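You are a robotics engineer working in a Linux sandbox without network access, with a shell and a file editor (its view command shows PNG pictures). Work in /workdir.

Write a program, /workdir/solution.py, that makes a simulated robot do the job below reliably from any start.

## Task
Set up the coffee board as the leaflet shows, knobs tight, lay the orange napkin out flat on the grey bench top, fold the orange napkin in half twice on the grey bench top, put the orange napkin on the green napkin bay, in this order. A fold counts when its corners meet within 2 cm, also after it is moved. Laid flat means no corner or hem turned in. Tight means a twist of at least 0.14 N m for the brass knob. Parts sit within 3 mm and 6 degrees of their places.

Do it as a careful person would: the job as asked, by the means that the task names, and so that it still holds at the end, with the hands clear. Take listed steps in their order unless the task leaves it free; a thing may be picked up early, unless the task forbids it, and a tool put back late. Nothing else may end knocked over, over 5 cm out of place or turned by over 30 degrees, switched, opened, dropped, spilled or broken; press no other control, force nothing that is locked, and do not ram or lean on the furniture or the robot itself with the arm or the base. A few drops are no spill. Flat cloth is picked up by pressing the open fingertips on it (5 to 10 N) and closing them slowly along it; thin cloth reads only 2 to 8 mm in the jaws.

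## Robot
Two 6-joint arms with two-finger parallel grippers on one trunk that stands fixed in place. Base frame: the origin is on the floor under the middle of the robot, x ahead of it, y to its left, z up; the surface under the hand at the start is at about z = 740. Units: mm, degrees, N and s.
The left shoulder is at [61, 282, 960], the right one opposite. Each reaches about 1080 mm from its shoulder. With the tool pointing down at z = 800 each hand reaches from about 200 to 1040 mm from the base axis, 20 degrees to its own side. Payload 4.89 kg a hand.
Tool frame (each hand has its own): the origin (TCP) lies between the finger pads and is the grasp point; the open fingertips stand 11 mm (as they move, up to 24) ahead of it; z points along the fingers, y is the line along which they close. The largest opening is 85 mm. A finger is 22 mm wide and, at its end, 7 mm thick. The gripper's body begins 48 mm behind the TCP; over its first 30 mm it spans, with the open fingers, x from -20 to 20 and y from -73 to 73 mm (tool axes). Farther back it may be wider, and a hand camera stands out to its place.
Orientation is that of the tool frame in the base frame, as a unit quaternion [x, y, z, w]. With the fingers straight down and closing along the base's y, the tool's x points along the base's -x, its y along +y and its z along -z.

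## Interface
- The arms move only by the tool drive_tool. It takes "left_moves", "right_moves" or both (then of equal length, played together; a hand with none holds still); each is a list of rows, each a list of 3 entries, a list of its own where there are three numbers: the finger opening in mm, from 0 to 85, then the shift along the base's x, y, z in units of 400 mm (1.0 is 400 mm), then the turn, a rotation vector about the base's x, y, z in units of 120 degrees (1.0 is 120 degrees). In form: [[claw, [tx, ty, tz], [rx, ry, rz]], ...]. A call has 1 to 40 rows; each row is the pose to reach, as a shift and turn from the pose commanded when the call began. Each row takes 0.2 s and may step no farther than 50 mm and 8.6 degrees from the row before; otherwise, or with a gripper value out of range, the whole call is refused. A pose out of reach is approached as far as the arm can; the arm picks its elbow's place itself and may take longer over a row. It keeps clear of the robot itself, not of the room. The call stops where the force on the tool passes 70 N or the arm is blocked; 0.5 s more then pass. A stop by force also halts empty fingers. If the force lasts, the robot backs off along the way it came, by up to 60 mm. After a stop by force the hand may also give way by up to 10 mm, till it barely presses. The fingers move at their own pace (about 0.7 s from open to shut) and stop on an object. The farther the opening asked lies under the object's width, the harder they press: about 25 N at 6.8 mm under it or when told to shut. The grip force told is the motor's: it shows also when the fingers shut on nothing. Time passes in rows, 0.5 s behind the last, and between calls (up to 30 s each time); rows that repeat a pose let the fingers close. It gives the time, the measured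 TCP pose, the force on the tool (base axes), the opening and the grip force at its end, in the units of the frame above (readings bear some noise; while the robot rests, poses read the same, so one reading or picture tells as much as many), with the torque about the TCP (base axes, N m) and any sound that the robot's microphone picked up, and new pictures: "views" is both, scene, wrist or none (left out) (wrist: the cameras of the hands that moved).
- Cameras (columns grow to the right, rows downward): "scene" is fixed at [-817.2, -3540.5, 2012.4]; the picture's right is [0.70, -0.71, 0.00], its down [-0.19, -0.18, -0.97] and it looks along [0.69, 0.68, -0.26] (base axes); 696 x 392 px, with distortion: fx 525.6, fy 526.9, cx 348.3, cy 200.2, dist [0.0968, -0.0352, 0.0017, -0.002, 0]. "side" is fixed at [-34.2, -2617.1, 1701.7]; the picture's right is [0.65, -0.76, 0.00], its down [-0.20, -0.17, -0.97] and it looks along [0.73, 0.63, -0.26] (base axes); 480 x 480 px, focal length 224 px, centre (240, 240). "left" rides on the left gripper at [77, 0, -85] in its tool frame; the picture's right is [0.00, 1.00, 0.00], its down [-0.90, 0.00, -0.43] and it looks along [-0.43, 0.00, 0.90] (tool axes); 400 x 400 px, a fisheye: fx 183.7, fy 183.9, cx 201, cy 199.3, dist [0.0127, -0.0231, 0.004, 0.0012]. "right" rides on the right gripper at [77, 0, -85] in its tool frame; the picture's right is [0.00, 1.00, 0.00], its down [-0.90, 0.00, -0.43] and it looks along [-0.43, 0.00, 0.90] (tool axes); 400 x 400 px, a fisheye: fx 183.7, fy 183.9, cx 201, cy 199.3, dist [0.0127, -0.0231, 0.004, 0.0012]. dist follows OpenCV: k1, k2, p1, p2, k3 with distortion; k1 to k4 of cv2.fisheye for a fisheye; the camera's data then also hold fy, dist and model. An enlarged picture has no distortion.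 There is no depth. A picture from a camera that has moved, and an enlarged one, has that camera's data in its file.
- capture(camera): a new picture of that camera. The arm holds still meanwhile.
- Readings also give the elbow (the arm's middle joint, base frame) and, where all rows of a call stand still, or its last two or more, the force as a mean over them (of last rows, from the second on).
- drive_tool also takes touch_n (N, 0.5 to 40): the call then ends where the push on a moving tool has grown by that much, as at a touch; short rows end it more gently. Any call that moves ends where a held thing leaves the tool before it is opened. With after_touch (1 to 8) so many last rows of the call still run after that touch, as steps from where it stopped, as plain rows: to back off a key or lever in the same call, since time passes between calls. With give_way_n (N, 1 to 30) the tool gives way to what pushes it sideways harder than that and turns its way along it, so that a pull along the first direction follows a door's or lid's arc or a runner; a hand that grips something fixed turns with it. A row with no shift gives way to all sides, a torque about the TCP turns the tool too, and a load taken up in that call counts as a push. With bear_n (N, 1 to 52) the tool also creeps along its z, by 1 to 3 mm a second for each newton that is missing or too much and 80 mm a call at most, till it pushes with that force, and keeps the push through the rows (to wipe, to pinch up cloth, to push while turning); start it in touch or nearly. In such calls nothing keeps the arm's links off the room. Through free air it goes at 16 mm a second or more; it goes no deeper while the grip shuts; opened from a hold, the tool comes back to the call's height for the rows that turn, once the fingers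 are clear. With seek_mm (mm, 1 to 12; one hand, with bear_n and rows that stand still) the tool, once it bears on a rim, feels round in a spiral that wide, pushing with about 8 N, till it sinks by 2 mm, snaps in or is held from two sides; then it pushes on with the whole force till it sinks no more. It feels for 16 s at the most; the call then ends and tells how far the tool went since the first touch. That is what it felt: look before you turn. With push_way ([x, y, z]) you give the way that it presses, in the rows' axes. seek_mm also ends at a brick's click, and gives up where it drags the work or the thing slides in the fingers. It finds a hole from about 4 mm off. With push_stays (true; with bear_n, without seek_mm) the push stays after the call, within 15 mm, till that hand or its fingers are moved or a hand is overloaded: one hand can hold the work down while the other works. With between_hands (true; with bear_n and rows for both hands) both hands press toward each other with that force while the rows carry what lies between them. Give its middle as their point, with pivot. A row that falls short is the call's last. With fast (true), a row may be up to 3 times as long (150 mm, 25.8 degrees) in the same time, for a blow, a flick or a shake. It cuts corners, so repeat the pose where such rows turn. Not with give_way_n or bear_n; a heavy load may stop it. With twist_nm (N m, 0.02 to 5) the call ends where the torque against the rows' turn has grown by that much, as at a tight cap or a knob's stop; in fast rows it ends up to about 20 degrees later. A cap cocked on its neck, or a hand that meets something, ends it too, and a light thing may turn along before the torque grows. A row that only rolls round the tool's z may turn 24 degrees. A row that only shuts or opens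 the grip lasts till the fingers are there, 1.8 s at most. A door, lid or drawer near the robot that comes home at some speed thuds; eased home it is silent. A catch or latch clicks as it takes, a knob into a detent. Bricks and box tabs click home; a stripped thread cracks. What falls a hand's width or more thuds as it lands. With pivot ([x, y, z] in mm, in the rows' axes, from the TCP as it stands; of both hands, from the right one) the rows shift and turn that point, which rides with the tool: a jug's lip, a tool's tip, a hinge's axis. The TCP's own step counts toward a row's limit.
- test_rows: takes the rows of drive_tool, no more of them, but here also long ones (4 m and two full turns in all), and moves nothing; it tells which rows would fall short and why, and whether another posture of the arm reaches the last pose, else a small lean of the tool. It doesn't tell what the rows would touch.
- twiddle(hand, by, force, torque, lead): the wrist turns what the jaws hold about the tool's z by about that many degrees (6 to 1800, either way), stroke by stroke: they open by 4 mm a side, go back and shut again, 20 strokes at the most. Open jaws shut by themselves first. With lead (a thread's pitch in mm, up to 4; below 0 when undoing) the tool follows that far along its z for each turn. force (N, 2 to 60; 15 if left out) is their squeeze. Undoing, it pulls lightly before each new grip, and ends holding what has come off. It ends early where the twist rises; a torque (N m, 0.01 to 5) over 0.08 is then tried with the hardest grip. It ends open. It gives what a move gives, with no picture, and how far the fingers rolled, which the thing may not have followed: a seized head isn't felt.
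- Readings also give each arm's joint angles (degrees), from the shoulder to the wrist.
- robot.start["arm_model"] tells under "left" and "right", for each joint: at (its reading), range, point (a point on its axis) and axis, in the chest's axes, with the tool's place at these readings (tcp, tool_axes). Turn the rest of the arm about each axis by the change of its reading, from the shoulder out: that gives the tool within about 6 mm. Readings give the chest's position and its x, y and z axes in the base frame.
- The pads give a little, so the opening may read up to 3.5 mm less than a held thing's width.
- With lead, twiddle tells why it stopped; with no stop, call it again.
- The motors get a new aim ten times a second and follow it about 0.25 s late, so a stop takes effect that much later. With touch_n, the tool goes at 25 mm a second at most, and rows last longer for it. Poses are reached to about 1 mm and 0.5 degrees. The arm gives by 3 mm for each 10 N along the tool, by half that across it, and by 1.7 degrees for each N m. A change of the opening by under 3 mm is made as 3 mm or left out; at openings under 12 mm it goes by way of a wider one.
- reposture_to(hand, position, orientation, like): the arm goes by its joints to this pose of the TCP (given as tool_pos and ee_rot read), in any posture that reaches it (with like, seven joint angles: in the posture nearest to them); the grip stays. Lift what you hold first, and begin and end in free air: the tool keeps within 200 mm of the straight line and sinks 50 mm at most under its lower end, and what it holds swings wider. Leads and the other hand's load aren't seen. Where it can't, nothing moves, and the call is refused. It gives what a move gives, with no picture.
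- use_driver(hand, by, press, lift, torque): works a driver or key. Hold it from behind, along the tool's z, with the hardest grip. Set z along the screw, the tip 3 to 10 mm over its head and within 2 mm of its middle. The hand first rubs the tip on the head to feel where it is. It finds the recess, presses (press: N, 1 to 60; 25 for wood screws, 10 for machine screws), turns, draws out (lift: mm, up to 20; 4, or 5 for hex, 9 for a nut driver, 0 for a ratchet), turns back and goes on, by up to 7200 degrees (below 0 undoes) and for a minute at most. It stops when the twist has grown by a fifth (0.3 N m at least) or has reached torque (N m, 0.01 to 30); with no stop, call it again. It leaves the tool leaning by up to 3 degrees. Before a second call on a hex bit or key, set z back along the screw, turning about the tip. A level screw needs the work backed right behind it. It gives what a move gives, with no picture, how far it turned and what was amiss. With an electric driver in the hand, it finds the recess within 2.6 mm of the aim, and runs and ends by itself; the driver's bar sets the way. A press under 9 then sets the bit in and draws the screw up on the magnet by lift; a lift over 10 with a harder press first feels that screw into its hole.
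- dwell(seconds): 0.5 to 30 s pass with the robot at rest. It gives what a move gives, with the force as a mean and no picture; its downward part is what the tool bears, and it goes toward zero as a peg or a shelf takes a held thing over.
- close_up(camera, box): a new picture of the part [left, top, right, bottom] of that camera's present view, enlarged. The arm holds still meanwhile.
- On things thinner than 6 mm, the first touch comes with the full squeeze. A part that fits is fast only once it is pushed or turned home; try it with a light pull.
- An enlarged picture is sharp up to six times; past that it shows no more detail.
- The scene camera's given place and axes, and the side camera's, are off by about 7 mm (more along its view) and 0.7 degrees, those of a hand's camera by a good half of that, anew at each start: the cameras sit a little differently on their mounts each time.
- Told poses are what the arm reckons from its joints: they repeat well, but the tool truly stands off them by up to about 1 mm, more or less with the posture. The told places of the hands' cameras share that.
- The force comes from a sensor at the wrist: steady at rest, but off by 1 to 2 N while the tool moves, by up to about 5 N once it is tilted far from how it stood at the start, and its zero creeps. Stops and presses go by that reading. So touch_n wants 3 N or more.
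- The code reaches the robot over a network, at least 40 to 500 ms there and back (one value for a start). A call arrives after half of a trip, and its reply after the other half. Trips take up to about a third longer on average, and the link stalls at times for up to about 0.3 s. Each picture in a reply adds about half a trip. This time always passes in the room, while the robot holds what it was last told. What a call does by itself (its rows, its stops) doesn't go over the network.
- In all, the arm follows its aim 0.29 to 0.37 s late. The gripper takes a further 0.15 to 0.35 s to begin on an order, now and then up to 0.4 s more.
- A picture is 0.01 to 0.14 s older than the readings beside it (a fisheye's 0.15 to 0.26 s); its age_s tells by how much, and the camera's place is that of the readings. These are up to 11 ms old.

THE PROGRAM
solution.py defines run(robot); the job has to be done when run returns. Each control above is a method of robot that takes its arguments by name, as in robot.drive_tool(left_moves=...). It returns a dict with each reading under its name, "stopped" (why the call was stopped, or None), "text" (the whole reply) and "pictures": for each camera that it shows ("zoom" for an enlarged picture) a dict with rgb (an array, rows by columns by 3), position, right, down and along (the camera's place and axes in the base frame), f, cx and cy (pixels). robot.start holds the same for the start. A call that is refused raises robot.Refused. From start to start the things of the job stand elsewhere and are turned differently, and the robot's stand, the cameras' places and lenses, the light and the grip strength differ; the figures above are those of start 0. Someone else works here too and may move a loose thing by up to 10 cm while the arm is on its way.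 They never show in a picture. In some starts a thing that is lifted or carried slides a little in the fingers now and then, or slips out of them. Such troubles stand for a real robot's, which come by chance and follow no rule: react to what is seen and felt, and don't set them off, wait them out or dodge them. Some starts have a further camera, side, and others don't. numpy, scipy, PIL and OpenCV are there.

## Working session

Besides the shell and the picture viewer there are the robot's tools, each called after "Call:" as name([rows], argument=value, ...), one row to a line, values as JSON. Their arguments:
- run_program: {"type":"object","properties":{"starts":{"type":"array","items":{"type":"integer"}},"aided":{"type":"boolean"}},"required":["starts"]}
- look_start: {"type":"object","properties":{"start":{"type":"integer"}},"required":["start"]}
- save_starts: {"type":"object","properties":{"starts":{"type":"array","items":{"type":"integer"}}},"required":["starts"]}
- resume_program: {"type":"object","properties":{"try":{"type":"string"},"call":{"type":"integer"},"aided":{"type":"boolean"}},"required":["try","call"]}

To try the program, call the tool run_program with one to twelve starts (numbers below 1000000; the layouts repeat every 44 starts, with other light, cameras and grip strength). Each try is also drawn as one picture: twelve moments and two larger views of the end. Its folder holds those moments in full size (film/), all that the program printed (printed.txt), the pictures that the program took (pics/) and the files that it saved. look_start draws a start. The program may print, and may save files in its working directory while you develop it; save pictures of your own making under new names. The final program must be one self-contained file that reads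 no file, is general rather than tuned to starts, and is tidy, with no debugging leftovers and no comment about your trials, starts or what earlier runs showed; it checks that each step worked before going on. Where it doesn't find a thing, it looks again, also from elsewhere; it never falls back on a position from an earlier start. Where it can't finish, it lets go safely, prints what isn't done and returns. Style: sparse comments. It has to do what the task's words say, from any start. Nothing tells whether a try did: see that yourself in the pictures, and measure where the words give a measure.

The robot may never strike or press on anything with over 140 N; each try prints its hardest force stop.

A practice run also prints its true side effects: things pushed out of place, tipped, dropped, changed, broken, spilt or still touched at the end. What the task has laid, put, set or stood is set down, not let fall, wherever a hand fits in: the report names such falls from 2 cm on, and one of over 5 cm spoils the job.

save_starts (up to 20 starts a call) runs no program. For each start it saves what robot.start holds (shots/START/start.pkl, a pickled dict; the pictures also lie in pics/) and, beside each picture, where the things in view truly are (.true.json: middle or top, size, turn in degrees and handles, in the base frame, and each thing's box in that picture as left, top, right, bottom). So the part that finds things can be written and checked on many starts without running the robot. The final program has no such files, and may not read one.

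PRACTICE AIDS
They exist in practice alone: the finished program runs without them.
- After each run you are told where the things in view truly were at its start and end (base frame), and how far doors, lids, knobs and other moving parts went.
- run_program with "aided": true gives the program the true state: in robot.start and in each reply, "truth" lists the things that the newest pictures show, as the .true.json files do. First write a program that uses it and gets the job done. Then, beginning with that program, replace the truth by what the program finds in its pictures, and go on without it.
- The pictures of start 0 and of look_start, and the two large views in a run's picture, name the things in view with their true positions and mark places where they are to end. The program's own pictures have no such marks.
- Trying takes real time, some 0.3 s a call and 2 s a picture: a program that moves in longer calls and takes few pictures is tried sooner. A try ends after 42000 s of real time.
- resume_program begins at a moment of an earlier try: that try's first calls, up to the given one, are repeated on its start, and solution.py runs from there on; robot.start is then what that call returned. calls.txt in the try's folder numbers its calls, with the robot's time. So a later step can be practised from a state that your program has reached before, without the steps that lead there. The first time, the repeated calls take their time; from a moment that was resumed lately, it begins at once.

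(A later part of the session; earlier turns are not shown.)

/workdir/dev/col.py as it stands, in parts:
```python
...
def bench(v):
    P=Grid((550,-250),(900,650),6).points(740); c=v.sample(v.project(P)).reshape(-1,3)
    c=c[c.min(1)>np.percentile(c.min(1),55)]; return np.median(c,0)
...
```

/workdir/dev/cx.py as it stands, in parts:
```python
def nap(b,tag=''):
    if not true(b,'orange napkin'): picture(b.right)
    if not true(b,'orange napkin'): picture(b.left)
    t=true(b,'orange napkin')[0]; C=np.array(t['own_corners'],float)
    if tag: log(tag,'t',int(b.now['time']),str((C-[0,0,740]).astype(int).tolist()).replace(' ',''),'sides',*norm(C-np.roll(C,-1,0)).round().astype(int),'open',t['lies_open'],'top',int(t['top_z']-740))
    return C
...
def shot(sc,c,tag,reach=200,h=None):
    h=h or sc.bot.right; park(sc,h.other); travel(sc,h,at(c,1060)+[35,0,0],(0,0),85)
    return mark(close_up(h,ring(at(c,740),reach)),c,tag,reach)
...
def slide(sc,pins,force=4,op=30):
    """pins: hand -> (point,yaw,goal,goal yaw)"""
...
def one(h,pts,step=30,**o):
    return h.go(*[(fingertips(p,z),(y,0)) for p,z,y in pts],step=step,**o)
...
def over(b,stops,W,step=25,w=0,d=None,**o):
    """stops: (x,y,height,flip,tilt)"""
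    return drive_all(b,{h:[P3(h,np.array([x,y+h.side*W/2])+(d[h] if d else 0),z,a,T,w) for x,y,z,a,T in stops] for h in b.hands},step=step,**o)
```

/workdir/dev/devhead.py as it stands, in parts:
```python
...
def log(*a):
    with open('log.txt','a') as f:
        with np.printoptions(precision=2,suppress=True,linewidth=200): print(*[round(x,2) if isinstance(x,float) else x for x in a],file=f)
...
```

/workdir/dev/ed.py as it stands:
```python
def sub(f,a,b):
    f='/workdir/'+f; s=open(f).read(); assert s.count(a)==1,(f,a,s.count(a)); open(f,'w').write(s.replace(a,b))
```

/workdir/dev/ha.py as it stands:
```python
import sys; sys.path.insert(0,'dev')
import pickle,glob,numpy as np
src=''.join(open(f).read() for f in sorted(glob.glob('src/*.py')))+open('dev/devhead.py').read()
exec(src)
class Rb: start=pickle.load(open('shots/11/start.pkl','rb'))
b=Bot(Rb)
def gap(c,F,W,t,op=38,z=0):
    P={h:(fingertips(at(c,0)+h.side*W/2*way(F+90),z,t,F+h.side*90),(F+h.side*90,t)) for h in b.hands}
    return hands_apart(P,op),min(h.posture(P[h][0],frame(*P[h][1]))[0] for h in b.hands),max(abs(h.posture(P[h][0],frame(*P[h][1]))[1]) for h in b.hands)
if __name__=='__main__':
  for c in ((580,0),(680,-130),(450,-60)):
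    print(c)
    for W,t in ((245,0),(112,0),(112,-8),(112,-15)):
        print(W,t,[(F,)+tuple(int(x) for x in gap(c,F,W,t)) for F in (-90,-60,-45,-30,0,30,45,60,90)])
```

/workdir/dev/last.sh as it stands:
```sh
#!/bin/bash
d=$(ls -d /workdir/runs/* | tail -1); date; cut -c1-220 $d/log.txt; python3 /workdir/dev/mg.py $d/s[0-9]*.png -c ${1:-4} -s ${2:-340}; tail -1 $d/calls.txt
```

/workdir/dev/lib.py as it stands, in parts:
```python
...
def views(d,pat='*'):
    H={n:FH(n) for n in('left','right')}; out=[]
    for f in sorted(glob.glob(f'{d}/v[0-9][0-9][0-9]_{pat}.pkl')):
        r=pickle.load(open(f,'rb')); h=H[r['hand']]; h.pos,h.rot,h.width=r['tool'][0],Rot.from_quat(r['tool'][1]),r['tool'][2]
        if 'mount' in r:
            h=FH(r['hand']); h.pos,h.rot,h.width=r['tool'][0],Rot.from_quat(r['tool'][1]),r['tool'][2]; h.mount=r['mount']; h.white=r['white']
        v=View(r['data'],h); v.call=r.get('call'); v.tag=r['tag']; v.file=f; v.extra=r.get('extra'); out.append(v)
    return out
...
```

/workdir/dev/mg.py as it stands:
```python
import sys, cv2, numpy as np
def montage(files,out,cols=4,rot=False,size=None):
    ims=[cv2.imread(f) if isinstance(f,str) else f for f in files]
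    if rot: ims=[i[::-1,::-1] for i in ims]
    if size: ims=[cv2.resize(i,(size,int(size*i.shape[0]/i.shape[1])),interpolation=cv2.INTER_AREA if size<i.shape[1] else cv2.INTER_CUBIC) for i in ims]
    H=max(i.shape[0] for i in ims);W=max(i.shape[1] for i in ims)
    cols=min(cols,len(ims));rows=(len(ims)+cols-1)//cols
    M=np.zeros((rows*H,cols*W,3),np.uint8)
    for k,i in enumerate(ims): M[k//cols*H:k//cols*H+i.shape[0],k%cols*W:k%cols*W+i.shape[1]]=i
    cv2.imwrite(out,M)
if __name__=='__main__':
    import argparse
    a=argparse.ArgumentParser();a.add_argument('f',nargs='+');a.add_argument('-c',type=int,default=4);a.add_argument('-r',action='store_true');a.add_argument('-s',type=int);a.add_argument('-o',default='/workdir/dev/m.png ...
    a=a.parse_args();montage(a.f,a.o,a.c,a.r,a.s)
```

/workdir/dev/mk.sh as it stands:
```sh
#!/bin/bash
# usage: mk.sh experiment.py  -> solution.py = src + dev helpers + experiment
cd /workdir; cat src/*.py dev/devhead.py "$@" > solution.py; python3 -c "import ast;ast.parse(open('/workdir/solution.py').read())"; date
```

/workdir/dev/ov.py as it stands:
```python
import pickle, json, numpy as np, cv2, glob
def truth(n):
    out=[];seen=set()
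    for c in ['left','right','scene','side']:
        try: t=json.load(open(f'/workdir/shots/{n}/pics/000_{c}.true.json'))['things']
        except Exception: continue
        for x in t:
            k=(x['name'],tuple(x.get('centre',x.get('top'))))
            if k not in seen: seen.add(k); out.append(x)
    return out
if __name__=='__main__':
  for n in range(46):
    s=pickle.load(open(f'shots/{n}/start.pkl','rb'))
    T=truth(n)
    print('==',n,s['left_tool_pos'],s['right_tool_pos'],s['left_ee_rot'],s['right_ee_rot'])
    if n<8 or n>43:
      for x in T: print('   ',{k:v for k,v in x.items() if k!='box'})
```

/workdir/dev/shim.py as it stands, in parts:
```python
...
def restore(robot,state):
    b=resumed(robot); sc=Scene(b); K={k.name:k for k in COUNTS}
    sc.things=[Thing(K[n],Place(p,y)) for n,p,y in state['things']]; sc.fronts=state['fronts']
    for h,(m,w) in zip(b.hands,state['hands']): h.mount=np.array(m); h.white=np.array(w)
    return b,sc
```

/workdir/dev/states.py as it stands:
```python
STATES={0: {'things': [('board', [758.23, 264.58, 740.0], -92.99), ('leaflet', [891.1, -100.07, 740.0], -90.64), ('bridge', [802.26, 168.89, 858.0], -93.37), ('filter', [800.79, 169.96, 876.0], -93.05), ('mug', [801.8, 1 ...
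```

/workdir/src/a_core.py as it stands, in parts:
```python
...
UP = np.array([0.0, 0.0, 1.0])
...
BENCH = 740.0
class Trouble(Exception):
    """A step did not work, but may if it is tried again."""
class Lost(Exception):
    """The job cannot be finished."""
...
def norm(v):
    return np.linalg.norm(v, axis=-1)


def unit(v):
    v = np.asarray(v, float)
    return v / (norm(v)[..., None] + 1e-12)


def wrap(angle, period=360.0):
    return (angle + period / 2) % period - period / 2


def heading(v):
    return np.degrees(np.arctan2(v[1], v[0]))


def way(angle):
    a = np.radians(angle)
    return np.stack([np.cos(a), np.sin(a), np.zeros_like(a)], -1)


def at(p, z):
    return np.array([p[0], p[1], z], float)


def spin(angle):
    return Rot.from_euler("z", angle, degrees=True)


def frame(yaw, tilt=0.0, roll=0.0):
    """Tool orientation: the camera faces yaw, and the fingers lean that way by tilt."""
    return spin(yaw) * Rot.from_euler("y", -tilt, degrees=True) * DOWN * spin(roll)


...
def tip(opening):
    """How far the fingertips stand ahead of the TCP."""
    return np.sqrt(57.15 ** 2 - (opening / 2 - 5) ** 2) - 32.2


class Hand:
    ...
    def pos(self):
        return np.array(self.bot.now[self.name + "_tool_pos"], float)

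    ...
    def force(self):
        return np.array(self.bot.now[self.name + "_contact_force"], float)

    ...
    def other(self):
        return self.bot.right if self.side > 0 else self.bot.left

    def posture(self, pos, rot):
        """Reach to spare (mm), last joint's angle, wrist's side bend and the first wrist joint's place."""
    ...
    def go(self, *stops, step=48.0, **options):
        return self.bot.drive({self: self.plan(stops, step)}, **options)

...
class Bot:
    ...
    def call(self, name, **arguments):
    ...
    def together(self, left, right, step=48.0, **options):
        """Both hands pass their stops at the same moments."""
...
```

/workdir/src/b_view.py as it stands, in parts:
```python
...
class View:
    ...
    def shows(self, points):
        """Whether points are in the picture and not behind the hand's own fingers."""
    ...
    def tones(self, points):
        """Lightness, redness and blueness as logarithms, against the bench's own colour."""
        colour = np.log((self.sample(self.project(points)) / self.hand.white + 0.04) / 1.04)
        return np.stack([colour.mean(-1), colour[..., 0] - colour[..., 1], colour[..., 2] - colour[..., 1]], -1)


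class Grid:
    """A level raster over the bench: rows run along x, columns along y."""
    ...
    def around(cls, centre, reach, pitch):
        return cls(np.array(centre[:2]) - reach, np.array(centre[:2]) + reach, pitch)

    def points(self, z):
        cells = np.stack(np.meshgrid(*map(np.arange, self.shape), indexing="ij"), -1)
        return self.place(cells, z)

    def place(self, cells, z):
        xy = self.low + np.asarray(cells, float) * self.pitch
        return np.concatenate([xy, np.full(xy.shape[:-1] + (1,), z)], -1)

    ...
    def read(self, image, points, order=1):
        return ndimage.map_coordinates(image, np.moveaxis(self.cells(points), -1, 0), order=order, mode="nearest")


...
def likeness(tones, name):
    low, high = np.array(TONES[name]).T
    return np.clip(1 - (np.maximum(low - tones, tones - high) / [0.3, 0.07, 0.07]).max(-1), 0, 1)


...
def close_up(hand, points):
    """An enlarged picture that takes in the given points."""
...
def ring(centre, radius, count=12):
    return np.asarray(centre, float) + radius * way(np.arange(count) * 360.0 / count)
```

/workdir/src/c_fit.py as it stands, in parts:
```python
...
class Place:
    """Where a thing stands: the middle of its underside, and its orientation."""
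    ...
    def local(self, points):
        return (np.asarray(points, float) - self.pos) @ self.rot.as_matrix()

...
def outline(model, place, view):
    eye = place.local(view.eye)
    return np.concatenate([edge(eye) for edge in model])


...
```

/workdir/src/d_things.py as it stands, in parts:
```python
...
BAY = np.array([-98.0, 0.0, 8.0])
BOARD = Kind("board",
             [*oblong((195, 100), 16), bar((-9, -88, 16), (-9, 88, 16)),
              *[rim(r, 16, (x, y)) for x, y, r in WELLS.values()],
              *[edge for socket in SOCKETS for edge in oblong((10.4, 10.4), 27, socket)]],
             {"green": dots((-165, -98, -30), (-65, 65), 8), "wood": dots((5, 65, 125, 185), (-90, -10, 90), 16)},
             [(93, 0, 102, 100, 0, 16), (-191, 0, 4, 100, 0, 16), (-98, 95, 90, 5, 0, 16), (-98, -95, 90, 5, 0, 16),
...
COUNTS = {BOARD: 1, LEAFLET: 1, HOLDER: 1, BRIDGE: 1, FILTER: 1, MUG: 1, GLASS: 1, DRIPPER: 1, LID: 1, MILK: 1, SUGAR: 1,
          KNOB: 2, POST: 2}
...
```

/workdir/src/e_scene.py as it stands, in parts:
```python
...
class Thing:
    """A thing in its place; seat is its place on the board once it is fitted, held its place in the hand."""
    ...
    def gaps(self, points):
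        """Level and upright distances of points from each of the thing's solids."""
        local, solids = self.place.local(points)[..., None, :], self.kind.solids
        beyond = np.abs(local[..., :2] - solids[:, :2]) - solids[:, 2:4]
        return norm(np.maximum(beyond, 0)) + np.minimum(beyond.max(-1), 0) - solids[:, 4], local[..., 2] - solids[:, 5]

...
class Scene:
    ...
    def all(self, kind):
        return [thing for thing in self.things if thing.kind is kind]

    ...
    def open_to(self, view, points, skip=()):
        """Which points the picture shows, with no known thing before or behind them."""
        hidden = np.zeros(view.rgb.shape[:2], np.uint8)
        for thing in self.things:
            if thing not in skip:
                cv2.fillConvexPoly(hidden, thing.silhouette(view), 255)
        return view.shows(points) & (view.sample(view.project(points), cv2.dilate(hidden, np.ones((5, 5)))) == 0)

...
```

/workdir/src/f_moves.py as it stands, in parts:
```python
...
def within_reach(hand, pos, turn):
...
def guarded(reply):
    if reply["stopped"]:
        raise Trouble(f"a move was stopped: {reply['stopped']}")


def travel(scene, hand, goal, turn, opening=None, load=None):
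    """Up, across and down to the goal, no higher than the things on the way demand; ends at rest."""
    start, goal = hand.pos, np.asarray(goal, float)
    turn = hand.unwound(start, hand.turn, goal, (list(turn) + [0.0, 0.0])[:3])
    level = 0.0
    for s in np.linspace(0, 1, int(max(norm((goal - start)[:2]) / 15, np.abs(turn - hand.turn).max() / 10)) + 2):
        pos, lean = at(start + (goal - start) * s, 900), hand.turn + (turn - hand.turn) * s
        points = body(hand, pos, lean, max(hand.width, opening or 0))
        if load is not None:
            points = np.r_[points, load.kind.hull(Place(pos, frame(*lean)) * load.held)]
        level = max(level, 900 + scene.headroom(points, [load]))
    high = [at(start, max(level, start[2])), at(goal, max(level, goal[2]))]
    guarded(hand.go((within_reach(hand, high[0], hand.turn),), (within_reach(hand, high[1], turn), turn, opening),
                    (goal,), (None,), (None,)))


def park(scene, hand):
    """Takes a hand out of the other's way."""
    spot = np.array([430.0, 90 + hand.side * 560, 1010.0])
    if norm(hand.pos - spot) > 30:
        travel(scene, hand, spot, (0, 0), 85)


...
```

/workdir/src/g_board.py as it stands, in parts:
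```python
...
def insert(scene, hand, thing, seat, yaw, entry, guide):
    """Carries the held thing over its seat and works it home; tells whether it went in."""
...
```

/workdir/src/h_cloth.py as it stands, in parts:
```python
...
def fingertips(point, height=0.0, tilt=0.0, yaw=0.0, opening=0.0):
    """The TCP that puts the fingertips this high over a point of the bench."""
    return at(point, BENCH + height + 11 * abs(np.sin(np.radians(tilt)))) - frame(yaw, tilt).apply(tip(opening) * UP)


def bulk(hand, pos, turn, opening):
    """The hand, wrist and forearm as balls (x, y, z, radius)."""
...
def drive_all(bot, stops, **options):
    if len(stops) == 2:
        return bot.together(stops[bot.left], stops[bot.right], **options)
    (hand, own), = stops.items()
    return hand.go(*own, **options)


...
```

```bash
cd /workdir && cat > dev/c14.py <<'E'
def dg(b,tag):
    C=nap(b,tag); log('     diag',int(norm(C[0]-C[2])),int(norm(C[1]-C[3]))); return C
def pull(sc,C,i,j,want,force=4,op=16,ins=26):
    b=sc.bot; c=C.mean(0)
    if C[i,1]<C[j,1]: i,j=j,i
    e=unit(at(C[i]-C[j],0)); by=max(0,want-norm((C[i]-C[j])[:2]))/2
    P={b.left:(C[i]+unit(at(c-C[i],0))*ins,0,e*by),b.right:(C[j]+unit(at(c-C[j],0))*ins,0,-e*by)}
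    for h in (b.right,b.left): travel(sc,h,fingertips(P[h][0],50),(0,0),op)
    guarded(drive_all(b,{h:[(fingertips(p,3,0,y,op),),(None,)] for h,(p,y,_) in P.items()},step=25))
    n=int(by/3)+1; ss=[0]*3+list(np.arange(1,n+1)/n)+[1,1]
    r=b.call('drive_tool',**{h.name+'_moves':[[op,list(d*s/400),[0,0,0]] for s in ss] for h,(p,y,d) in P.items()},bear_n=force)
    log('  pull',i,j,round(by),[h.force for h in P],r['stopped']); dg(b,'   pressed')
    drive_all(b,{h:[(h.pos+15*UP,),(h.pos+60*UP,)] for h in P},step=15)
    return dg(b,'   free')
def run(robot):
    b,sc=restore(robot,STATES[11]); L,R=b.hands; X=425
    C=dg(b,'start')
    C=pull(sc,C,1,3,378); C=shot(sc,C.mean(0),'d13')
    C=pull(sc,C,0,2,378); C=shot(sc,C.mean(0),'d02')
    C=pull(sc,C,1,2,270); C=pull(sc,C,0,3,270); C=shot(sc,C.mean(0),'hems')
    C=pull(sc,C,1,3,385,6); C=pull(sc,C,0,2,385,6); C=shot(sc,C.mean(0),'again')
    c=at(C.mean(0),740); p=c+[0,-85,0]; park(sc,L)
    slide(sc,{R:(p,90,p+[20,-157,0],90)},op=80); C=shot(sc,c+[20,-157,0],'slid'); dg(b,'slid')
    c=at(C.mean(0),740); p=c+[-70,0,0]
    slide(sc,{R:(p,0,c+spin(20).apply(p-c),20)},op=80); C=shot(sc,c,'turned'); dg(b,'turned')
E
dev/mk.sh dev/shim.py dev/states.py dev/cx.py dev/c14.py
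```

```text
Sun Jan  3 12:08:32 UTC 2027
```

Call:
resume_program(try="024_start11", call=345, aided=true)

```text
start 11: the program ran to its end; ended at 1302 s after 56 calls; force stops 0; side effects: none; picture: runs/053_start11/film.png
truly, at the start (base frame, mm): coffee board middle [710.0, 403.0, 753.0], turned -92.0 degrees; stand bridge middle [789.0, -297.0, 745.0], turned -67.0 degrees; coffee dripper middle [494.0, 313.0, 771.0], turned 4.0 degrees; stand post middle [875.0, -75.0, 811.0], turned -75.0 degrees; stand post middle [889.0, -129.0, 811.0], turned -75.0 degrees; mesh filter middle [532.0, 417.0, 762.0], turned -110.0 degrees; enamel mug middle [517.0, 558.0, 770.0], turned 144.0 degrees; sugar pot middle [578.0, 654.0, 760.0], turned 146.0 degrees; milk pot middle [482.0, 159.0, 767.0], turned -42.0 degrees; small water glass middle [560.0, 229.0, 771.0], turned -94.0 degrees; sugar pot lid middle [557.0, 745.0, 752.0], turned 114.0 degrees; brass knob middle [766.0, 54.0, 748.0], turned 0.0 degrees; brass knob middle [632.0, -79.0, 748.0], turned -6.0 degrees; orange napkin middle [561.0, -20.0, 757.0], its own corners [[672.0, 48.0, 741.0], [658.0, -9.0, 741.0], [432.0, -57.0, 741.0], [542.0, -39.0, 767.0]], 27% lying open; grey bench top top [780.0, 200.0, 740.0], turned -90.0 degrees; green napkin bay top [714.0, 500.0, 748.0], turned -92.0 degrees
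truly, at the end (base frame, mm): coffee board middle [707.0, 403.0, 753.0], turned -93.0 degrees; stand bridge middle [751.0, 308.0, 863.0], turned 88.0 degrees; coffee dripper middle [751.0, 309.0, 887.0], turned 76.0 degrees; stand post middle [749.0, 252.0, 813.0], turned -94.0 degrees; mesh filter middle [752.0, 309.0, 898.0], turned -52.0 degrees; enamel mug middle [740.0, 309.0, 778.0], turned -93.0 degrees; sugar pot middle [648.0, 375.0, 768.0], turned 145.0 degrees; milk pot middle [645.0, 310.0, 775.0], turned -14.0 degrees; small water glass middle [642.0, 248.0, 779.0], turned -36.0 degrees; sugar pot lid middle [648.0, 375.0, 793.0], turned 36.0 degrees; brass knob middle [749.0, 252.0, 876.0], turned 34.0 degrees; orange napkin middle [610.0, -159.0, 742.0], its own corners [[456.0, -43.0, 741.0], [715.0, -16.0, 744.0], [750.0, -275.0, 752.0], [498.0, -309.0, 742.0]], 94% lying open; grey bench top top [780.0, 200.0, 740.0], turned -90.0 degrees; green napkin bay top [712.0, 501.0, 748.0], turned -93.0 degrees; post holder middle [882.0, -102.0, 752.0], turned -75.0 degrees
```

```bash
cd /workdir && dev/last.sh 3 400
```

```text
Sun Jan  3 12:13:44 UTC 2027
start t 1150 [[463,139,1],[708,107,19],[699,-143,12],[469,-119,1]] sides 248 250 232 258 open 0.89 top 21
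     diag 367 329
  pull 1 3 25 [array([-1.8, -0.8,  4.1]), array([1.1, 2.3, 3.2])] None
   pressed t 1165 [[468,138,1],[727,123,9],[694,-136,12],[444,-129,9]] sides 260 261 250 268 open 0.93 top 14
     diag 355 378
   free t 1167 [[470,140,1],[722,122,5],[695,-132,12],[444,-126,4]] sides 253 256 251 267 open 0.91 top 15
     diag 353 372
d13 t 1175 [[470,140,1],[722,122,5],[695,-132,12],[444,-126,4]] sides 253 256 251 267 open 0.91 top 15
  pull 0 2 12 [array([ 1.1, -0.8,  3.7]), array([0.2, 2.6, 5.2])] None
   pressed t 1188 [[464,151,0],[721,121,4],[703,-142,12],[446,-122,5]] sides 259 264 258 274 open 0.95 top 14
     diag 378 366
   free t 1191 [[465,149,1],[721,121,4],[702,-140,12],[446,-123,5]] sides 258 262 257 273 open 0.95 top 14
     diag 373 367
d02 t 1198 [[465,149,1],[721,121,4],[702,-140,12],[446,-123,5]] sides 258 262 257 273 open 0.95 top 14
  pull 1 2 4 [array([ 0.5, -1. ,  3.4]), array([-0.3,  1.6,  2.9])] None
   pressed t 1211 [[466,149,1],[721,125,3],[703,-145,11],[446,-123,5]] sides 256 271 258 273 open 0.96 top 13
     diag 377 370
   free t 1213 [[466,149,1],[722,120,4],[702,-141,12],[446,-123,5]] sides 258 262 257 273 open 0.95 top 14
     diag 374 367
  pull 0 3 0 [array([-1.2,  0.5,  5.5]), array([0.2, 1. , 1.6])] None
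   pressed t 1223 [[466,149,0],[722,120,4],[702,-141,12],[445,-123,1]] sides 258 262 258 273 open 0.95 top 14
     diag 374 368
   free t 1225 [[466,149,1],[722,120,4],[702,-141,12],[445,-122,4]] sides 258 262 258 272 open 0.95 top 14
     diag 374 367
hems t 1233 [[466,149,1],[722,120,4],[702,-141,12],[445,-122,4]] sides 258 262 258 272 open 0.95 top 14
  pull 1 3 9 [array([-1.5, -0.8,  5.5]), array([1.2, 3.3, 6.8])] None
   pressed t 1246 [[467,147,1],[728,125,2],[702,-141,11],[439,-126,1]] sides 262 267 264 274 open 0.98 top 14
     diag 371 382
   free t 1248 [[470,148,1],[727,124,4],[703,-138,12],[444,-120,3]] sides 258 263 260 269 open 0.95 top 14
     diag 369 373
  pull 0 2 8 [array([ 0.1, -0.5,  8.1]), array([-0.6,  2.5,  6.1])] None
   pressed t 1259 [[466,155,0],[724,122,4],[707,-143,12],[445,-119,3]] sides 260 266 263 275 open 0.97 top 14
     diag 383 368
   free t 1261 [[467,153,1],[724,122,4],[707,-141,12],[445,-119,2]] sides 259 264 263 273 open 0.96 top 14
     diag 379 368
again t 1268 [[467,153,1],[724,122,4],[707,-141,12],[445,-119,2]] sides 259 264 263 273 open 0.96 top 14
  slide [array([0.3, 1.4, 3.1])] None
slid t 1286 [[478,-5,1],[735,-22,4],[729,-286,12],[467,-278,2]] sides 258 264 262 273 open 0.96 top 14
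slid t 1286 [[478,-5,1],[735,-22,4],[729,-286,12],[467,-278,2]] sides 258 264 262 273 open 0.96 top 14
     diag 376 370
  slide [array([-0.4,  1.1,  4.7])] None
turned t 1300 [[456,-43,1],[715,-16,4],[750,-275,12],[498,-309,2]] sides 260 261 254 269 open 0.94 top 14
turned t 1300 [[456,-43,1],[715,-16,4],[750,-275,12],[498,-309,2]] sides 260 261 254 269 open 0.94 top 14
     diag 374 364
401 1301.3 s close_up
```

View /workdir/dev/m.png

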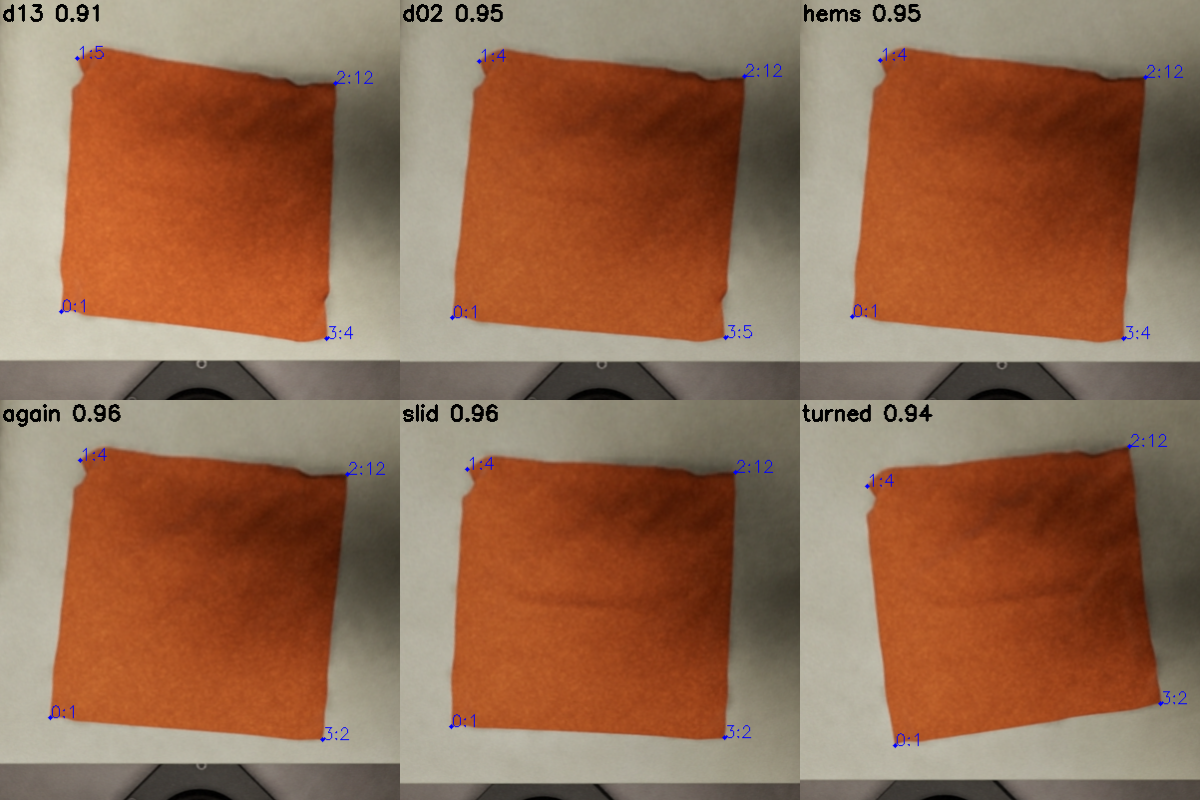

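```bash
cd /workdir
cat > dev/k2.py <<'E'
exec(open('/workdir/dev/lib.py').read())
import glob
for d in ('runs/053_start11','runs/017_start0','runs/017_start4','runs/017_start5','runs/017_start6','runs/017_start9','runs/017_start35'):
    vs=views(d,'nap')[:1]+views(d,'scan')[2:4]
    for v in vs:
        g=Grid((430,-400),(800,200),2.0); P=g.points(742); T=v.tones(P); ok=v.shows(P)
        m=ok&(likeness(T,'orange')>.5); m=ndimage.binary_opening(m,iterations=3); lab,n=ndimage.label(m)
        if not n: continue
        m=lab==np.bincount(lab[lab>0]).argmax(); m=ndimage.binary_fill_holes(m)
        inn=ndimage.binary_erosion(m,iterations=3); out=ndimage.binary_dilation(m,iterations=14)&~ndimage.binary_dilation(m,iterations=4)&ok
        print(d[5:],v.tag,int(m.sum()*4),'in',np.percentile(T[inn],[1,50,99],axis=0).T.round(2).tolist(),'out',np.percentile(T[out],[5,50,95],axis=0).T.round(2).tolist())
E
python3 dev/k2.py
```

```text
053_start11 nap 69044 in [[-1.61, -0.82, -0.55], [0.6, 0.74, 0.92], [-0.94, -0.67, -0.58]] out [[-0.8, -0.07, 0.04], [-0.0, 0.01, 0.04], [-0.1, -0.04, -0.01]]
017_start0 scan 25252 in [[-2.18, -0.52, -0.01], [0.2, 0.55, 1.36], [-1.34, -0.43, -0.11]] out [[-0.61, 0.1, 0.21], [-0.05, -0.0, 0.23], [-0.1, 0.07, 0.12]]
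017_start0 scan 25692 in [[-1.69, -0.99, -0.47], [0.46, 0.78, 1.0], [-1.08, -0.71, -0.19]] out [[-0.56, -0.06, 0.06], [-0.02, 0.01, 0.08], [-0.09, -0.02, 0.03]]
017_start4 scan 15052 in [[-2.28, -0.56, -0.18], [0.3, 0.54, 1.13], [-1.3, -0.51, -0.2]] out [[-0.11, 0.06, 0.08], [-0.01, 0.0, 0.1], [-0.03, 0.02, 0.03]]
017_start4 scan 24416 in [[-1.95, -0.96, -0.43], [0.41, 0.73, 1.0], [-0.95, -0.6, -0.22]] out [[-0.49, -0.17, 0.05], [-0.01, 0.02, 0.04], [-0.08, -0.04, 0.01]]
017_start5 scan 25524 in [[-1.98, -0.52, -0.08], [0.24, 0.52, 1.13], [-1.07, -0.44, -0.15]] out [[-1.03, 0.05, 0.12], [-0.02, 0.02, 0.33], [-0.24, 0.01, 0.04]]
017_start5 scan 26016 in [[-1.68, -0.97, -0.49], [0.45, 0.75, 0.95], [-0.95, -0.67, -0.23]] out [[-0.51, -0.1, 0.03], [-0.01, 0.01, 0.05], [-0.09, -0.03, 0.01]]
017_start6 scan 17628 in [[-1.88, -0.48, -0.16], [0.27, 0.46, 1.08], [-1.24, -0.53, -0.24]] out [[-0.4, 0.07, 0.11], [-0.02, 0.0, 0.11], [-0.06, 0.01, 0.03]]
017_start6 scan 19768 in [[-1.29, -0.7, -0.39], [0.38, 0.6, 0.88], [-0.81, -0.61, -0.22]] out [[-0.27, -0.02, 0.05], [-0.05, 0.01, 0.05], [-0.07, -0.0, 0.02]]
017_start9 scan 22108 in [[-2.14, -0.46, -0.11], [0.29, 0.51, 1.38], [-1.14, -0.47, -0.17]] out [[-0.06, 0.11, 0.16], [-0.01, 0.01, 0.1], [-0.04, 0.01, 0.03]]
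017_start9 scan 21496 in [[-1.37, -0.67, -0.38], [0.47, 0.65, 0.86], [-0.75, -0.59, -0.22]] out [[-0.28, 0.03, 0.18], [-0.01, 0.0, 0.03], [-0.04, 0.0, 0.03]]
017_start35 scan 10928 in [[-1.68, -0.49, -0.11], [0.33, 0.56, 1.21], [-1.09, -0.52, -0.25]] out [[-0.7, 0.16, 0.21], [-0.02, 0.01, 0.36], [-0.34, 0.02, 0.05]]
017_start35 scan 21492 in [[-1.47, -0.68, -0.35], [0.41, 0.63, 0.89], [-0.89, -0.6, -0.22]] out [[-0.26, 0.04, 0.13], [-0.02, -0.01, 0.03], [-0.05, 0.02, 0.04]]
```

```bash
cd /workdir && cp src/h_cloth.py dev/old_cloth.py && python3 - <<'E'
import sys; sys.path.insert(0,'dev')
from ed import sub
sub('src/f_moves.py','''def travel(scene, hand, goal, turn, opening=None, load=None):
    """Up, across and down to the goal, no higher than the things on the way demand; ends at rest."""
''','''def way_to(scene, hand, goal, turn, opening=None, load=None):
    """Stops that lead up, across and down to the goal, no higher than the things on the way demand."""
''')
sub('src/f_moves.py','''    guarded(hand.go((within_reach(hand, high[0], hand.turn),), (within_reach(hand, high[1], turn), turn, opening),
                    (goal,), (None,), (None,)))
''','''    return [(within_reach(hand, high[0], hand.turn),), (within_reach(hand, high[1], turn), turn, opening), (goal,), (None,), (None,)]


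def travel(scene, hand, goal, turn, opening=None, load=None):
    guarded(hand.go(*way_to(scene, hand, goal, turn, opening, load)))
''')
E
cat > src/h_cloth.py <<'E'
# ---------------------------------------------------------------- seeing cloth

SIDE = 272.0
QUARTERS = np.array([(-1, 1, 0), (1, 1, 0), (1, -1, 0), (-1, -1, 0)], float)  # near left, far left, far right, near right


def largest(mask):
    labels, count = ndimage.label(ndimage.binary_opening(mask))
    return ndimage.binary_fill_holes(labels == np.bincount(labels[labels > 0]).argmax()) if count else labels > 0


class Sheet:
    """The napkin as some pictures show it, laid out on the level that it lies on."""

    def __init__(self, scene, views, centre, reach=330, board=None):
        self.views, self.grid = views, Grid.around(centre, reach, 1.5)
        self.level = BENCH + (12 if board else 2)
        points = self.grid.points(self.level)
        ground = np.abs(board.place.local(points) - BAY)[..., :2].max(-1) < 88 if board else points[..., 0] > scene.front + 5
        seen = [scene.open_to(view, points, [board]) & ground for view in views]
        self.masks = [largest(known & (likeness(view.tones(points), "orange") > 0.9)) for view, known in zip(views, seen)]
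        self.mask = largest(np.any(self.masks, 0) & np.all([mask | ~known for mask, known in zip(self.masks, seen)], 0))
        self.share = self.mask.sum() * (self.grid.pitch / SIDE) ** 2
        if self.share < 0.04:
            raise Trouble("the napkin is not where it was")
        fringe = ndimage.binary_dilation(self.mask, iterations=2)
        self.overhangs, self.cut = (fringe & ~ground).sum() > 10, (fringe & ground & ~np.any(seen, 0)).sum() > 10
        self.depths = ndimage.distance_transform_edt(self.mask) * self.grid.pitch
        self.middle = at(points[self.mask].mean(0), BENCH)
        cells = max(cv2.findContours(self.mask.astype(np.uint8), cv2.RETR_EXTERNAL, cv2.CHAIN_APPROX_NONE)[0], key=len)[:, 0]
        line = self.grid.place(ndimage.gaussian_filter1d(cells[:, ::-1].astype(float), 1.0, 0, mode="wrap"), BENCH)
        run = np.cumsum(norm(line - np.roll(line, 1, 0)))
        line = np.column_stack([np.interp(np.arange(0, run[-1], 2.0), run, c, period=run[-1]) for c in line.T])
        self.outline = line if np.cross(line, np.roll(line, -1, 0))[:, 2].sum() > 0 else line[::-1]
        centre, size, angle = cv2.minAreaRect(line[:, :2].astype(np.float32))
        self.place = Place(at(centre, BENCH), wrap(angle, 90))
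        self.size = np.array(size[::-1] if round((angle - self.place.yaw) / 90) % 2 else size)

    def depth(self, points):
        """How far points lie inside the outline."""
        return self.grid.read(self.depths, np.reshape(points, (-1, 3)))

    def angles(self, span):
        """The outline's inner angle at each of its points, between its neighbours this far away."""
        ahead, behind = (np.roll(self.outline, by, 0) - self.outline for by in (-span // 2, span // 2))
        return (heading(behind.T) - heading(ahead.T)) % 360

    def tips(self):
        """Where on the outline it comes to a point, and at what angle."""
        angles = (self.angles(16) + self.angles(40)) / 2
        index = np.flatnonzero((angles < 150) & (angles <= ndimage.minimum_filter1d(angles, 25, mode="wrap")))
        return index, angles[index]

    def corner(self, guess, outward):
        """The farthest point of the cloth in that direction near the guess; two pictures give its height."""
        found = []
        for view, mask in zip(self.views, self.masks):
            points = self.grid.place(np.argwhere(mask), self.level)
            points = points[norm((points - guess)[:, :2]) < 50]
            if len(points):
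                far = points @ outward
                point = points[far > far.max() - 1.5].mean(0) + 0.7 * outward
                if view.shows(ring(point, 7, 8)).all():
                    found.append((point, (view.eye - point) / (view.eye[2] - self.level)))
        if not found:
            raise Trouble("a corner of the napkin is hidden")
        (a, up_a), (b, up_b) = found[0], found[-1]
        rise = np.clip((a - b) @ (up_b - up_a) / ((up_b - up_a) @ (up_b - up_a) + 1e-3), -1, 25)
        return (a + b + rise * (up_a + up_b)) / 2

    def corners(self):
        outwards = unit(self.place.rot.apply(QUARTERS))
        return np.array([self.corner(self.outline[(self.outline @ outward).argmax()], outward) for outward in outwards])

    def squareness(self):
        """The shortest side, and the bluntest corner's angle."""
        index = (self.outline @ self.place.rot.apply(QUARTERS).T).argmax(0)
        corners = self.outline[index]
        return norm(corners - np.roll(corners, 1, 0)).min(), self.angles(30)[index].max()


# ---------------------------------------------------------------- moving the hands on cloth

def fingertips(point, height=0.0, opening=0.0):
    """The TCP that puts the upright fingertips this high over a point of the bench."""
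    return at(point, BENCH + height + tip(opening))


def bulk(hand, pos, turn, opening=0.0):
    """The hand, wrist and forearm as balls (x, y, z, radius)."""
    rot, half = frame(*turn), opening / 2
    balls = np.array([(0, 0, 10, 14 + half), (0, 0, -35, 36 + half), (0, 32, -70, 40), (0, -32, -70, 40), (-35, 0, -100, 28),
                      (45, 0, -100, 28), (80, 0, -100, 26), (0, 0, -150, 48), (0, 0, -hand.length, 64)], float)
    balls[:, :3] = rot.apply(balls[:, :3]) + pos
    joint = hand.posture(pos, rot)[3]
    back = unit(hand.base + 450 * UP - joint)
    arm = [(*point, 62) for point in ((joint + balls[-1, :3]) / 2, joint, joint + 110 * back, joint + 220 * back)]
    return np.r_[balls, arm]


def hands_apart(poses, opening):
    """The gap between the two arms in these poses."""
    a, b = (bulk(hand, pos, turn, opening) for hand, (pos, turn) in poses.items())
    return (norm(a[:, None, :3] - b[:, :3]) - a[:, None, 3] - b[:, 3]).min()


def arm_room(scene, hand, pos, turn):
    """The gap between the wrist or forearm and the nearest thing."""
    balls = bulk(hand, pos, turn)[7:]
    return min((np.hypot(*np.maximum(thing.gaps(balls[:, :3]), 0)) - balls[:, 3:]).min() for thing in scene.things)


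def move(stops, **options):
    """Takes one hand or both through their stops, and makes sure that they got there."""
    hand = next(iter(stops))
    reply = hand.bot.together(*map(stops.get, hand.bot.hands), **options) if len(stops) == 2 else hand.go(*stops[hand], **options)
    guarded(reply)
    for hand, own in stops.items():
        goals = [stop[0] for stop in own if stop[0] is not None]
        if goals and norm(hand.pos - goals[-1]) > 12:
            log('SHORT', hand.name, hand.pos, goals[-1], hand.turn, hand.bot.now[hand.name + '_joint angles'], reply['text'][-300:])  #dev
            raise Trouble(f"the {hand.name} hand did not get to its place")


def bring(scene, poses, opening):
    """Brings one hand or both to poses (position, turn); a hand with none makes way."""
    for hand in poses if len(poses) == 1 else ():
        if abs(hand.other.pos[1] - poses[hand][0][1]) < 400 or abs(hand.other.pos[1] - hand.pos[1]) < 250:
            park(scene, hand.other)
    move({hand: way_to(scene, hand, pos, turn, opening) for hand, (pos, turn) in poses.items()})


def look(scene, reach=240):
    """Finds the napkin on the bench, with one camera on either side above it."""
    spots = [(scene.front + 170, scene.one(BOARD).place.pos[1] + y) for y in (-400, -650, -150, 100)]
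    for _ in range(8):
        centre = at(scene.napkin, BENCH)
        above = at(np.maximum(centre + [20, 0, 0], [scene.front + 100, -np.inf, 0]), 1040)
        bring(scene, {hand: (within_reach(hand, above + [0, 150 * hand.side, 0], (0, 0)), (0, 0)) for hand in scene.bot.hands}, 85)
        try:
            sheet = Sheet(scene, [close_up(hand, ring(centre, reach)) for hand in scene.bot.hands], centre, reach + 90)
            scene.napkin = sheet.middle
            if not sheet.cut or reach > 300:
                return sheet
        except Trouble:
            if reach > 300:
                scene.napkin, spots = spots[0], spots[1:] + spots[:1]
        reach = min(reach + 110, 320)
    raise Lost("the napkin is not to be found on the bench")


def touch_down(scene, pins, opening, height=50):
    """Stands the fingertips just over the cloth; pins gives each hand its point and yaw."""
    bring(scene, {hand: (fingertips(point, height), (yaw, 0)) for hand, (point, yaw) in pins.items()}, opening)
    move({hand: [(fingertips(point, 3, opening),), (None,)] for hand, (point, _) in pins.items()}, step=20)


def bear(paths, force):
    """Presses down along paths of (opening, level shift, turn)."""
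    for hand, rows in paths.items():
        hand.claw, hand.turn[0] = float(rows[-1][0]), hand.turn[0] + rows[-1][2]
    moves = {hand.name + "_moves": [[float(claw), list(at(shift, 0) / 400), [0, 0, turn / 120]] for claw, shift, turn in rows]
             for hand, rows in paths.items()}
    guarded(hand.bot.call("drive_tool", **moves, bear_n=force))


def lift_off(hands, height=60):
    move({hand: [(hand.pos + 14 * UP,), (hand.pos + height * UP,)] for hand in hands}, step=15)


def ramp(count):
    """Shares of a move in so many steps, with a rest before and after."""
    count = int(np.clip(np.ceil(count), 1, 35))
    return np.r_[0, 0, 0, np.arange(1, count + 1) / count, 1, 1]


def slide(scene, sheet, centre, goal, turn=0.0, hand=None):
    """Presses on the napkin and takes it along: its point centre goes to the goal, and it turns about it."""
    centre, goal = at(centre, BENCH), at(goal, BENCH)
    count = int(norm(goal - centre) / 330) + 1
    best = (-np.inf,)
    spots = sheet.grid.points(BENCH)[::5, ::5][sheet.mask[::5, ::5]]
    ends = goal + spin(turn).apply(spots - centre)
    lead = (spots - sheet.middle) @ (goal - centre) / (norm(goal - centre) + 3 * abs(turn) + 1e-6)
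    for yaw in np.arange(-75, 91, 15.0):
        firm = np.min([sheet.depth(spots + by * way(yaw + 90)) for by in (-44, 44)], 0)
        merit = 4 * np.minimum(firm, 24) + 0.3 * lead - 0.2 * norm(spots - sheet.middle) - abs(yaw + turn / 2) / 30
        merit -= 5 * np.maximum(scene.front + 22 + 44 * abs(way(yaw + turn)[1]) - ends[:, 0], 0)
        best = max(best, (merit.max(), yaw, merit.argmax()))
    _, yaw, k = best
    ways = [(spots[k], yaw), (ends[k], yaw + turn)]
    hand = hand or max(scene.bot.hands, key=lambda hand: min(hand.posture(fingertips(p), frame(y))[0] for p, y in ways))
    touch_down(scene, {hand: ways[0]}, 80, 75)
    for part in range(count):
        shares = (part + ramp(max(norm(ends[k] - spots[k]) / 10, abs(turn) / 6) / count)) / count
        path = [centre + (goal - centre) * s + spin(turn * s).apply(spots[k] - centre) for s in shares]
        bear({hand: [(80, point - path[0], turn * (s - shares[0])) for point, s in zip(path, shares)]}, 4)
    lift_off([hand])
    scene.napkin = goal + spin(turn).apply(sheet.middle - centre)


def pull(scene, points, goals, force=5):
    """Both hands press on the napkin and draw two of its points to their goals."""
    hands = scene.bot.hands
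    touch_down(scene, {hand: (point, 0) for hand, point in zip(hands, points)}, 16)
    shares = ramp(norm(goals - points).max() / 4)
    bear({hand: [(16, s * shift, 0) for s in shares] for hand, shift in zip(hands, goals - points)}, force)
    log('  pull', norm(goals - points), [hand.force for hand in hands])  #dev
    lift_off(hands)


def dab(scene, hand, point, yaw=0.0, height=0.0):
    """Presses a corner down that stands up."""
    bring(scene, {hand: (fingertips(point, height + 50), (yaw, 0))}, 0)
    move({hand: [(fingertips(point, height + 14),), (fingertips(point, height + 5),), (None,)]}, step=14)
    bear({hand: [(0, np.zeros(3), 0)] * 3}, 8)
    lift_off([hand], 50)


def has_cloth(hand):
    return hand.claw == 0 and 0.7 < hand.width < 14


def check_cloth(hands):
    if not all(map(has_cloth, hands)):
        raise Trouble("the napkin slipped out of the fingers")


def pinch(scene, nips, opening):
    """Gathers the cloth under the fingertips; the finger on the other hand's side stays, so as not to pull against it."""
    if len(nips) == 2:
        touch_down(scene, nips, opening)
    else:
        move({hand: [(fingertips(point, 40), None, opening), (None,), (None,), (fingertips(point, 3, opening),), (None,)]
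              for hand, (point, _) in nips.items()}, step=20)
    claws = [opening] * 5 + list(range(opening - 4, 2, -4)) + [0] * 4
    bear({hand: [(claw, way(yaw - 90 * hand.side) * (opening - claw) / 2, 0) for claw in claws]
          for hand, (_, yaw) in nips.items()}, 7)
    move({hand: [(hand.pos + 14 * UP,), (None,)] for hand in nips}, step=7)
    log('  pinch', opening, [(hand.name, hand.width) for hand in nips])  #dev


def tauten(bot, most):
    """Draws the hands apart until the cloth between them is tight; tells how far they went in all."""
    across, before = unit(at(bot.left.pos - bot.right.pos, 0)), norm(bot.left.pos - bot.right.pos)
    steps = np.linspace(0, most / 2, int(np.clip(most / 4, 2, 40)) + 1)[1:]
    bot.call("drive_tool", **{hand.name + "_moves": [[0, list(across * hand.side * step / 400), [0, 0, 0]] for step in steps]
                              for hand in bot.hands}, touch_n=3)
    log('  taut', before, norm(bot.left.pos - bot.right.pos), [(hand.width, hand.force[1]) for hand in bot.hands])  #dev
    return norm(bot.left.pos - bot.right.pos) - before


def carry(bot, stops, step=35.0):
    """Moves the cloth between the upright hands through stops (x, y, fingertip height), turning it to face ahead."""
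    across, middle = at(bot.left.pos - bot.right.pos, 0), (bot.left.pos + bot.right.pos) / 2
    now, paths = np.r_[middle - fingertips((0, 0)), heading(across) - 90], {hand: [] for hand in bot.hands}
    first = now[3]
    for stop in stops:
        goal = np.r_[stop, 0]
        for state in np.linspace(now, goal, int(abs(now[3]) / 12) + 2)[1:]:
            for hand in bot.hands:
                point = at(state, 0) + hand.side * norm(across) / 2 * way(state[3] + 90)
                paths[hand].append((fingertips(point, state[2]), (hand.turn[0] + state[3] - first, 0)))
        now = goal
    move({hand: path + [(None,)] for hand, path in paths.items()}, step=step)


def let_go(hands):
    """Opens the fingers and takes the hands up, upright."""
    move({hand: [(None, None, max(hand.claw, 24))] + [(None,)] * 3 for hand in hands})
    move({hand: [(hand.pos - hand.rot.apply(40 * UP),), (at(hand.pos - hand.rot.apply(60 * UP), max(hand.pos[2], 930)),),
                 (None, (0, 0, 0))] for hand in hands}, step=25)


# ---------------------------------------------------------------- gripping cloth by its faces

def sidelong(hand, point, height, flip=0.0, opening=0.0, tilt=62.0):
    """The stop that puts the lower pad's tip there, the hand lying along the bench's edge; flip 1 turns it over."""
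    turn = (-hand.side * (76 + 28 * flip), tilt, -hand.side * (90 + 165 * flip))
    below = frame(*turn[:2]).apply([opening / 2, 0, tip(opening)])
    return at(point, BENCH + height) - below, turn, opening


def scoop(scene, corners, depth):
    """Takes corners that hang over the bench's front edge between the pads; tells where the pads' tips are."""
    tips = {hand: np.array([scene.front - 13, corner[1] - hand.side * depth, BENCH]) for hand, corner in corners.items()}
    clear = {hand: point + [0, hand.side * (depth + 25), 0] for hand, point in tips.items()}
    halfway = {hand: (at(point + [20, 45 * hand.side, 0], 900), (-41 * hand.side, 25, -45 * hand.side)) for hand, point in clear.items()}
    bring(scene, halfway, 72)
    move({hand: [sidelong(hand, point, 50, 0, 72), (None,)] for hand, point in clear.items()}, step=40)
    move({hand: [sidelong(hand, clear[hand], -44, 0, 72), sidelong(hand, point, -44, 0, 72), (None,)]
          for hand, point in tips.items()}, step=15)
    move({hand: [sidelong(hand, point, 0, 0, 72), (None,)] +
          [sidelong(hand, point, 2, 0, opening) for opening in (60, 48, 36, 24, 12, 0, 0, 0, 0)]
          for hand, point in tips.items()}, step=8)
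    log('  scoop', [(hand.width, hand.force) for hand in tips])  #dev
    return tips
E
cat > dev/k3.py <<'E'
exec(open('dev/ha.py').read().split("def gap(")[0]); exec(open('dev/states.py').read())
L,R=b.hands; K={k.name:k for k in COUNTS}
for s in STATES:
    sc=Scene(b); sc.things=[Thing(K[n],Place(p,y)) for n,p,y in STATES[s]['things'] if n!='post holder']; sc.fronts=STATES[s]['fronts']; X=sc.front+4; by=sc.one(BOARD).place.pos[1]
    out=[]
    for xf,T in ((160,62),(160,55),(190,62),(190,55)):
        for y in np.arange(by-300,by-700,-5):
            p,t,_=sidelong(L,(X+xf,y),17,1,0,T); g=min(arm_room(sc,L,p,t),arm_room(sc,L,p-frame(*t).apply(45*UP),t))
            if g>8: break
        out.append(int(y-by-110))
    print(s,X,int(by),int(sc.one(BOARD).place.pos[0]-X),out)
E
python3 dev/k3.py
```

```text
0 475.0 264 283 [-520, -485, -760, -575]
4 526.0 248 257 [-765, -525, -770, -735]
11 425.0 404 281 [-520, -485, -595, -535]
6 475.0 375 268 [-580, -515, -735, -565]
5 476.0 283 275 [-770, -495, -760, -580]
35 425.0 315 297 [-495, -440, -770, -515]
```

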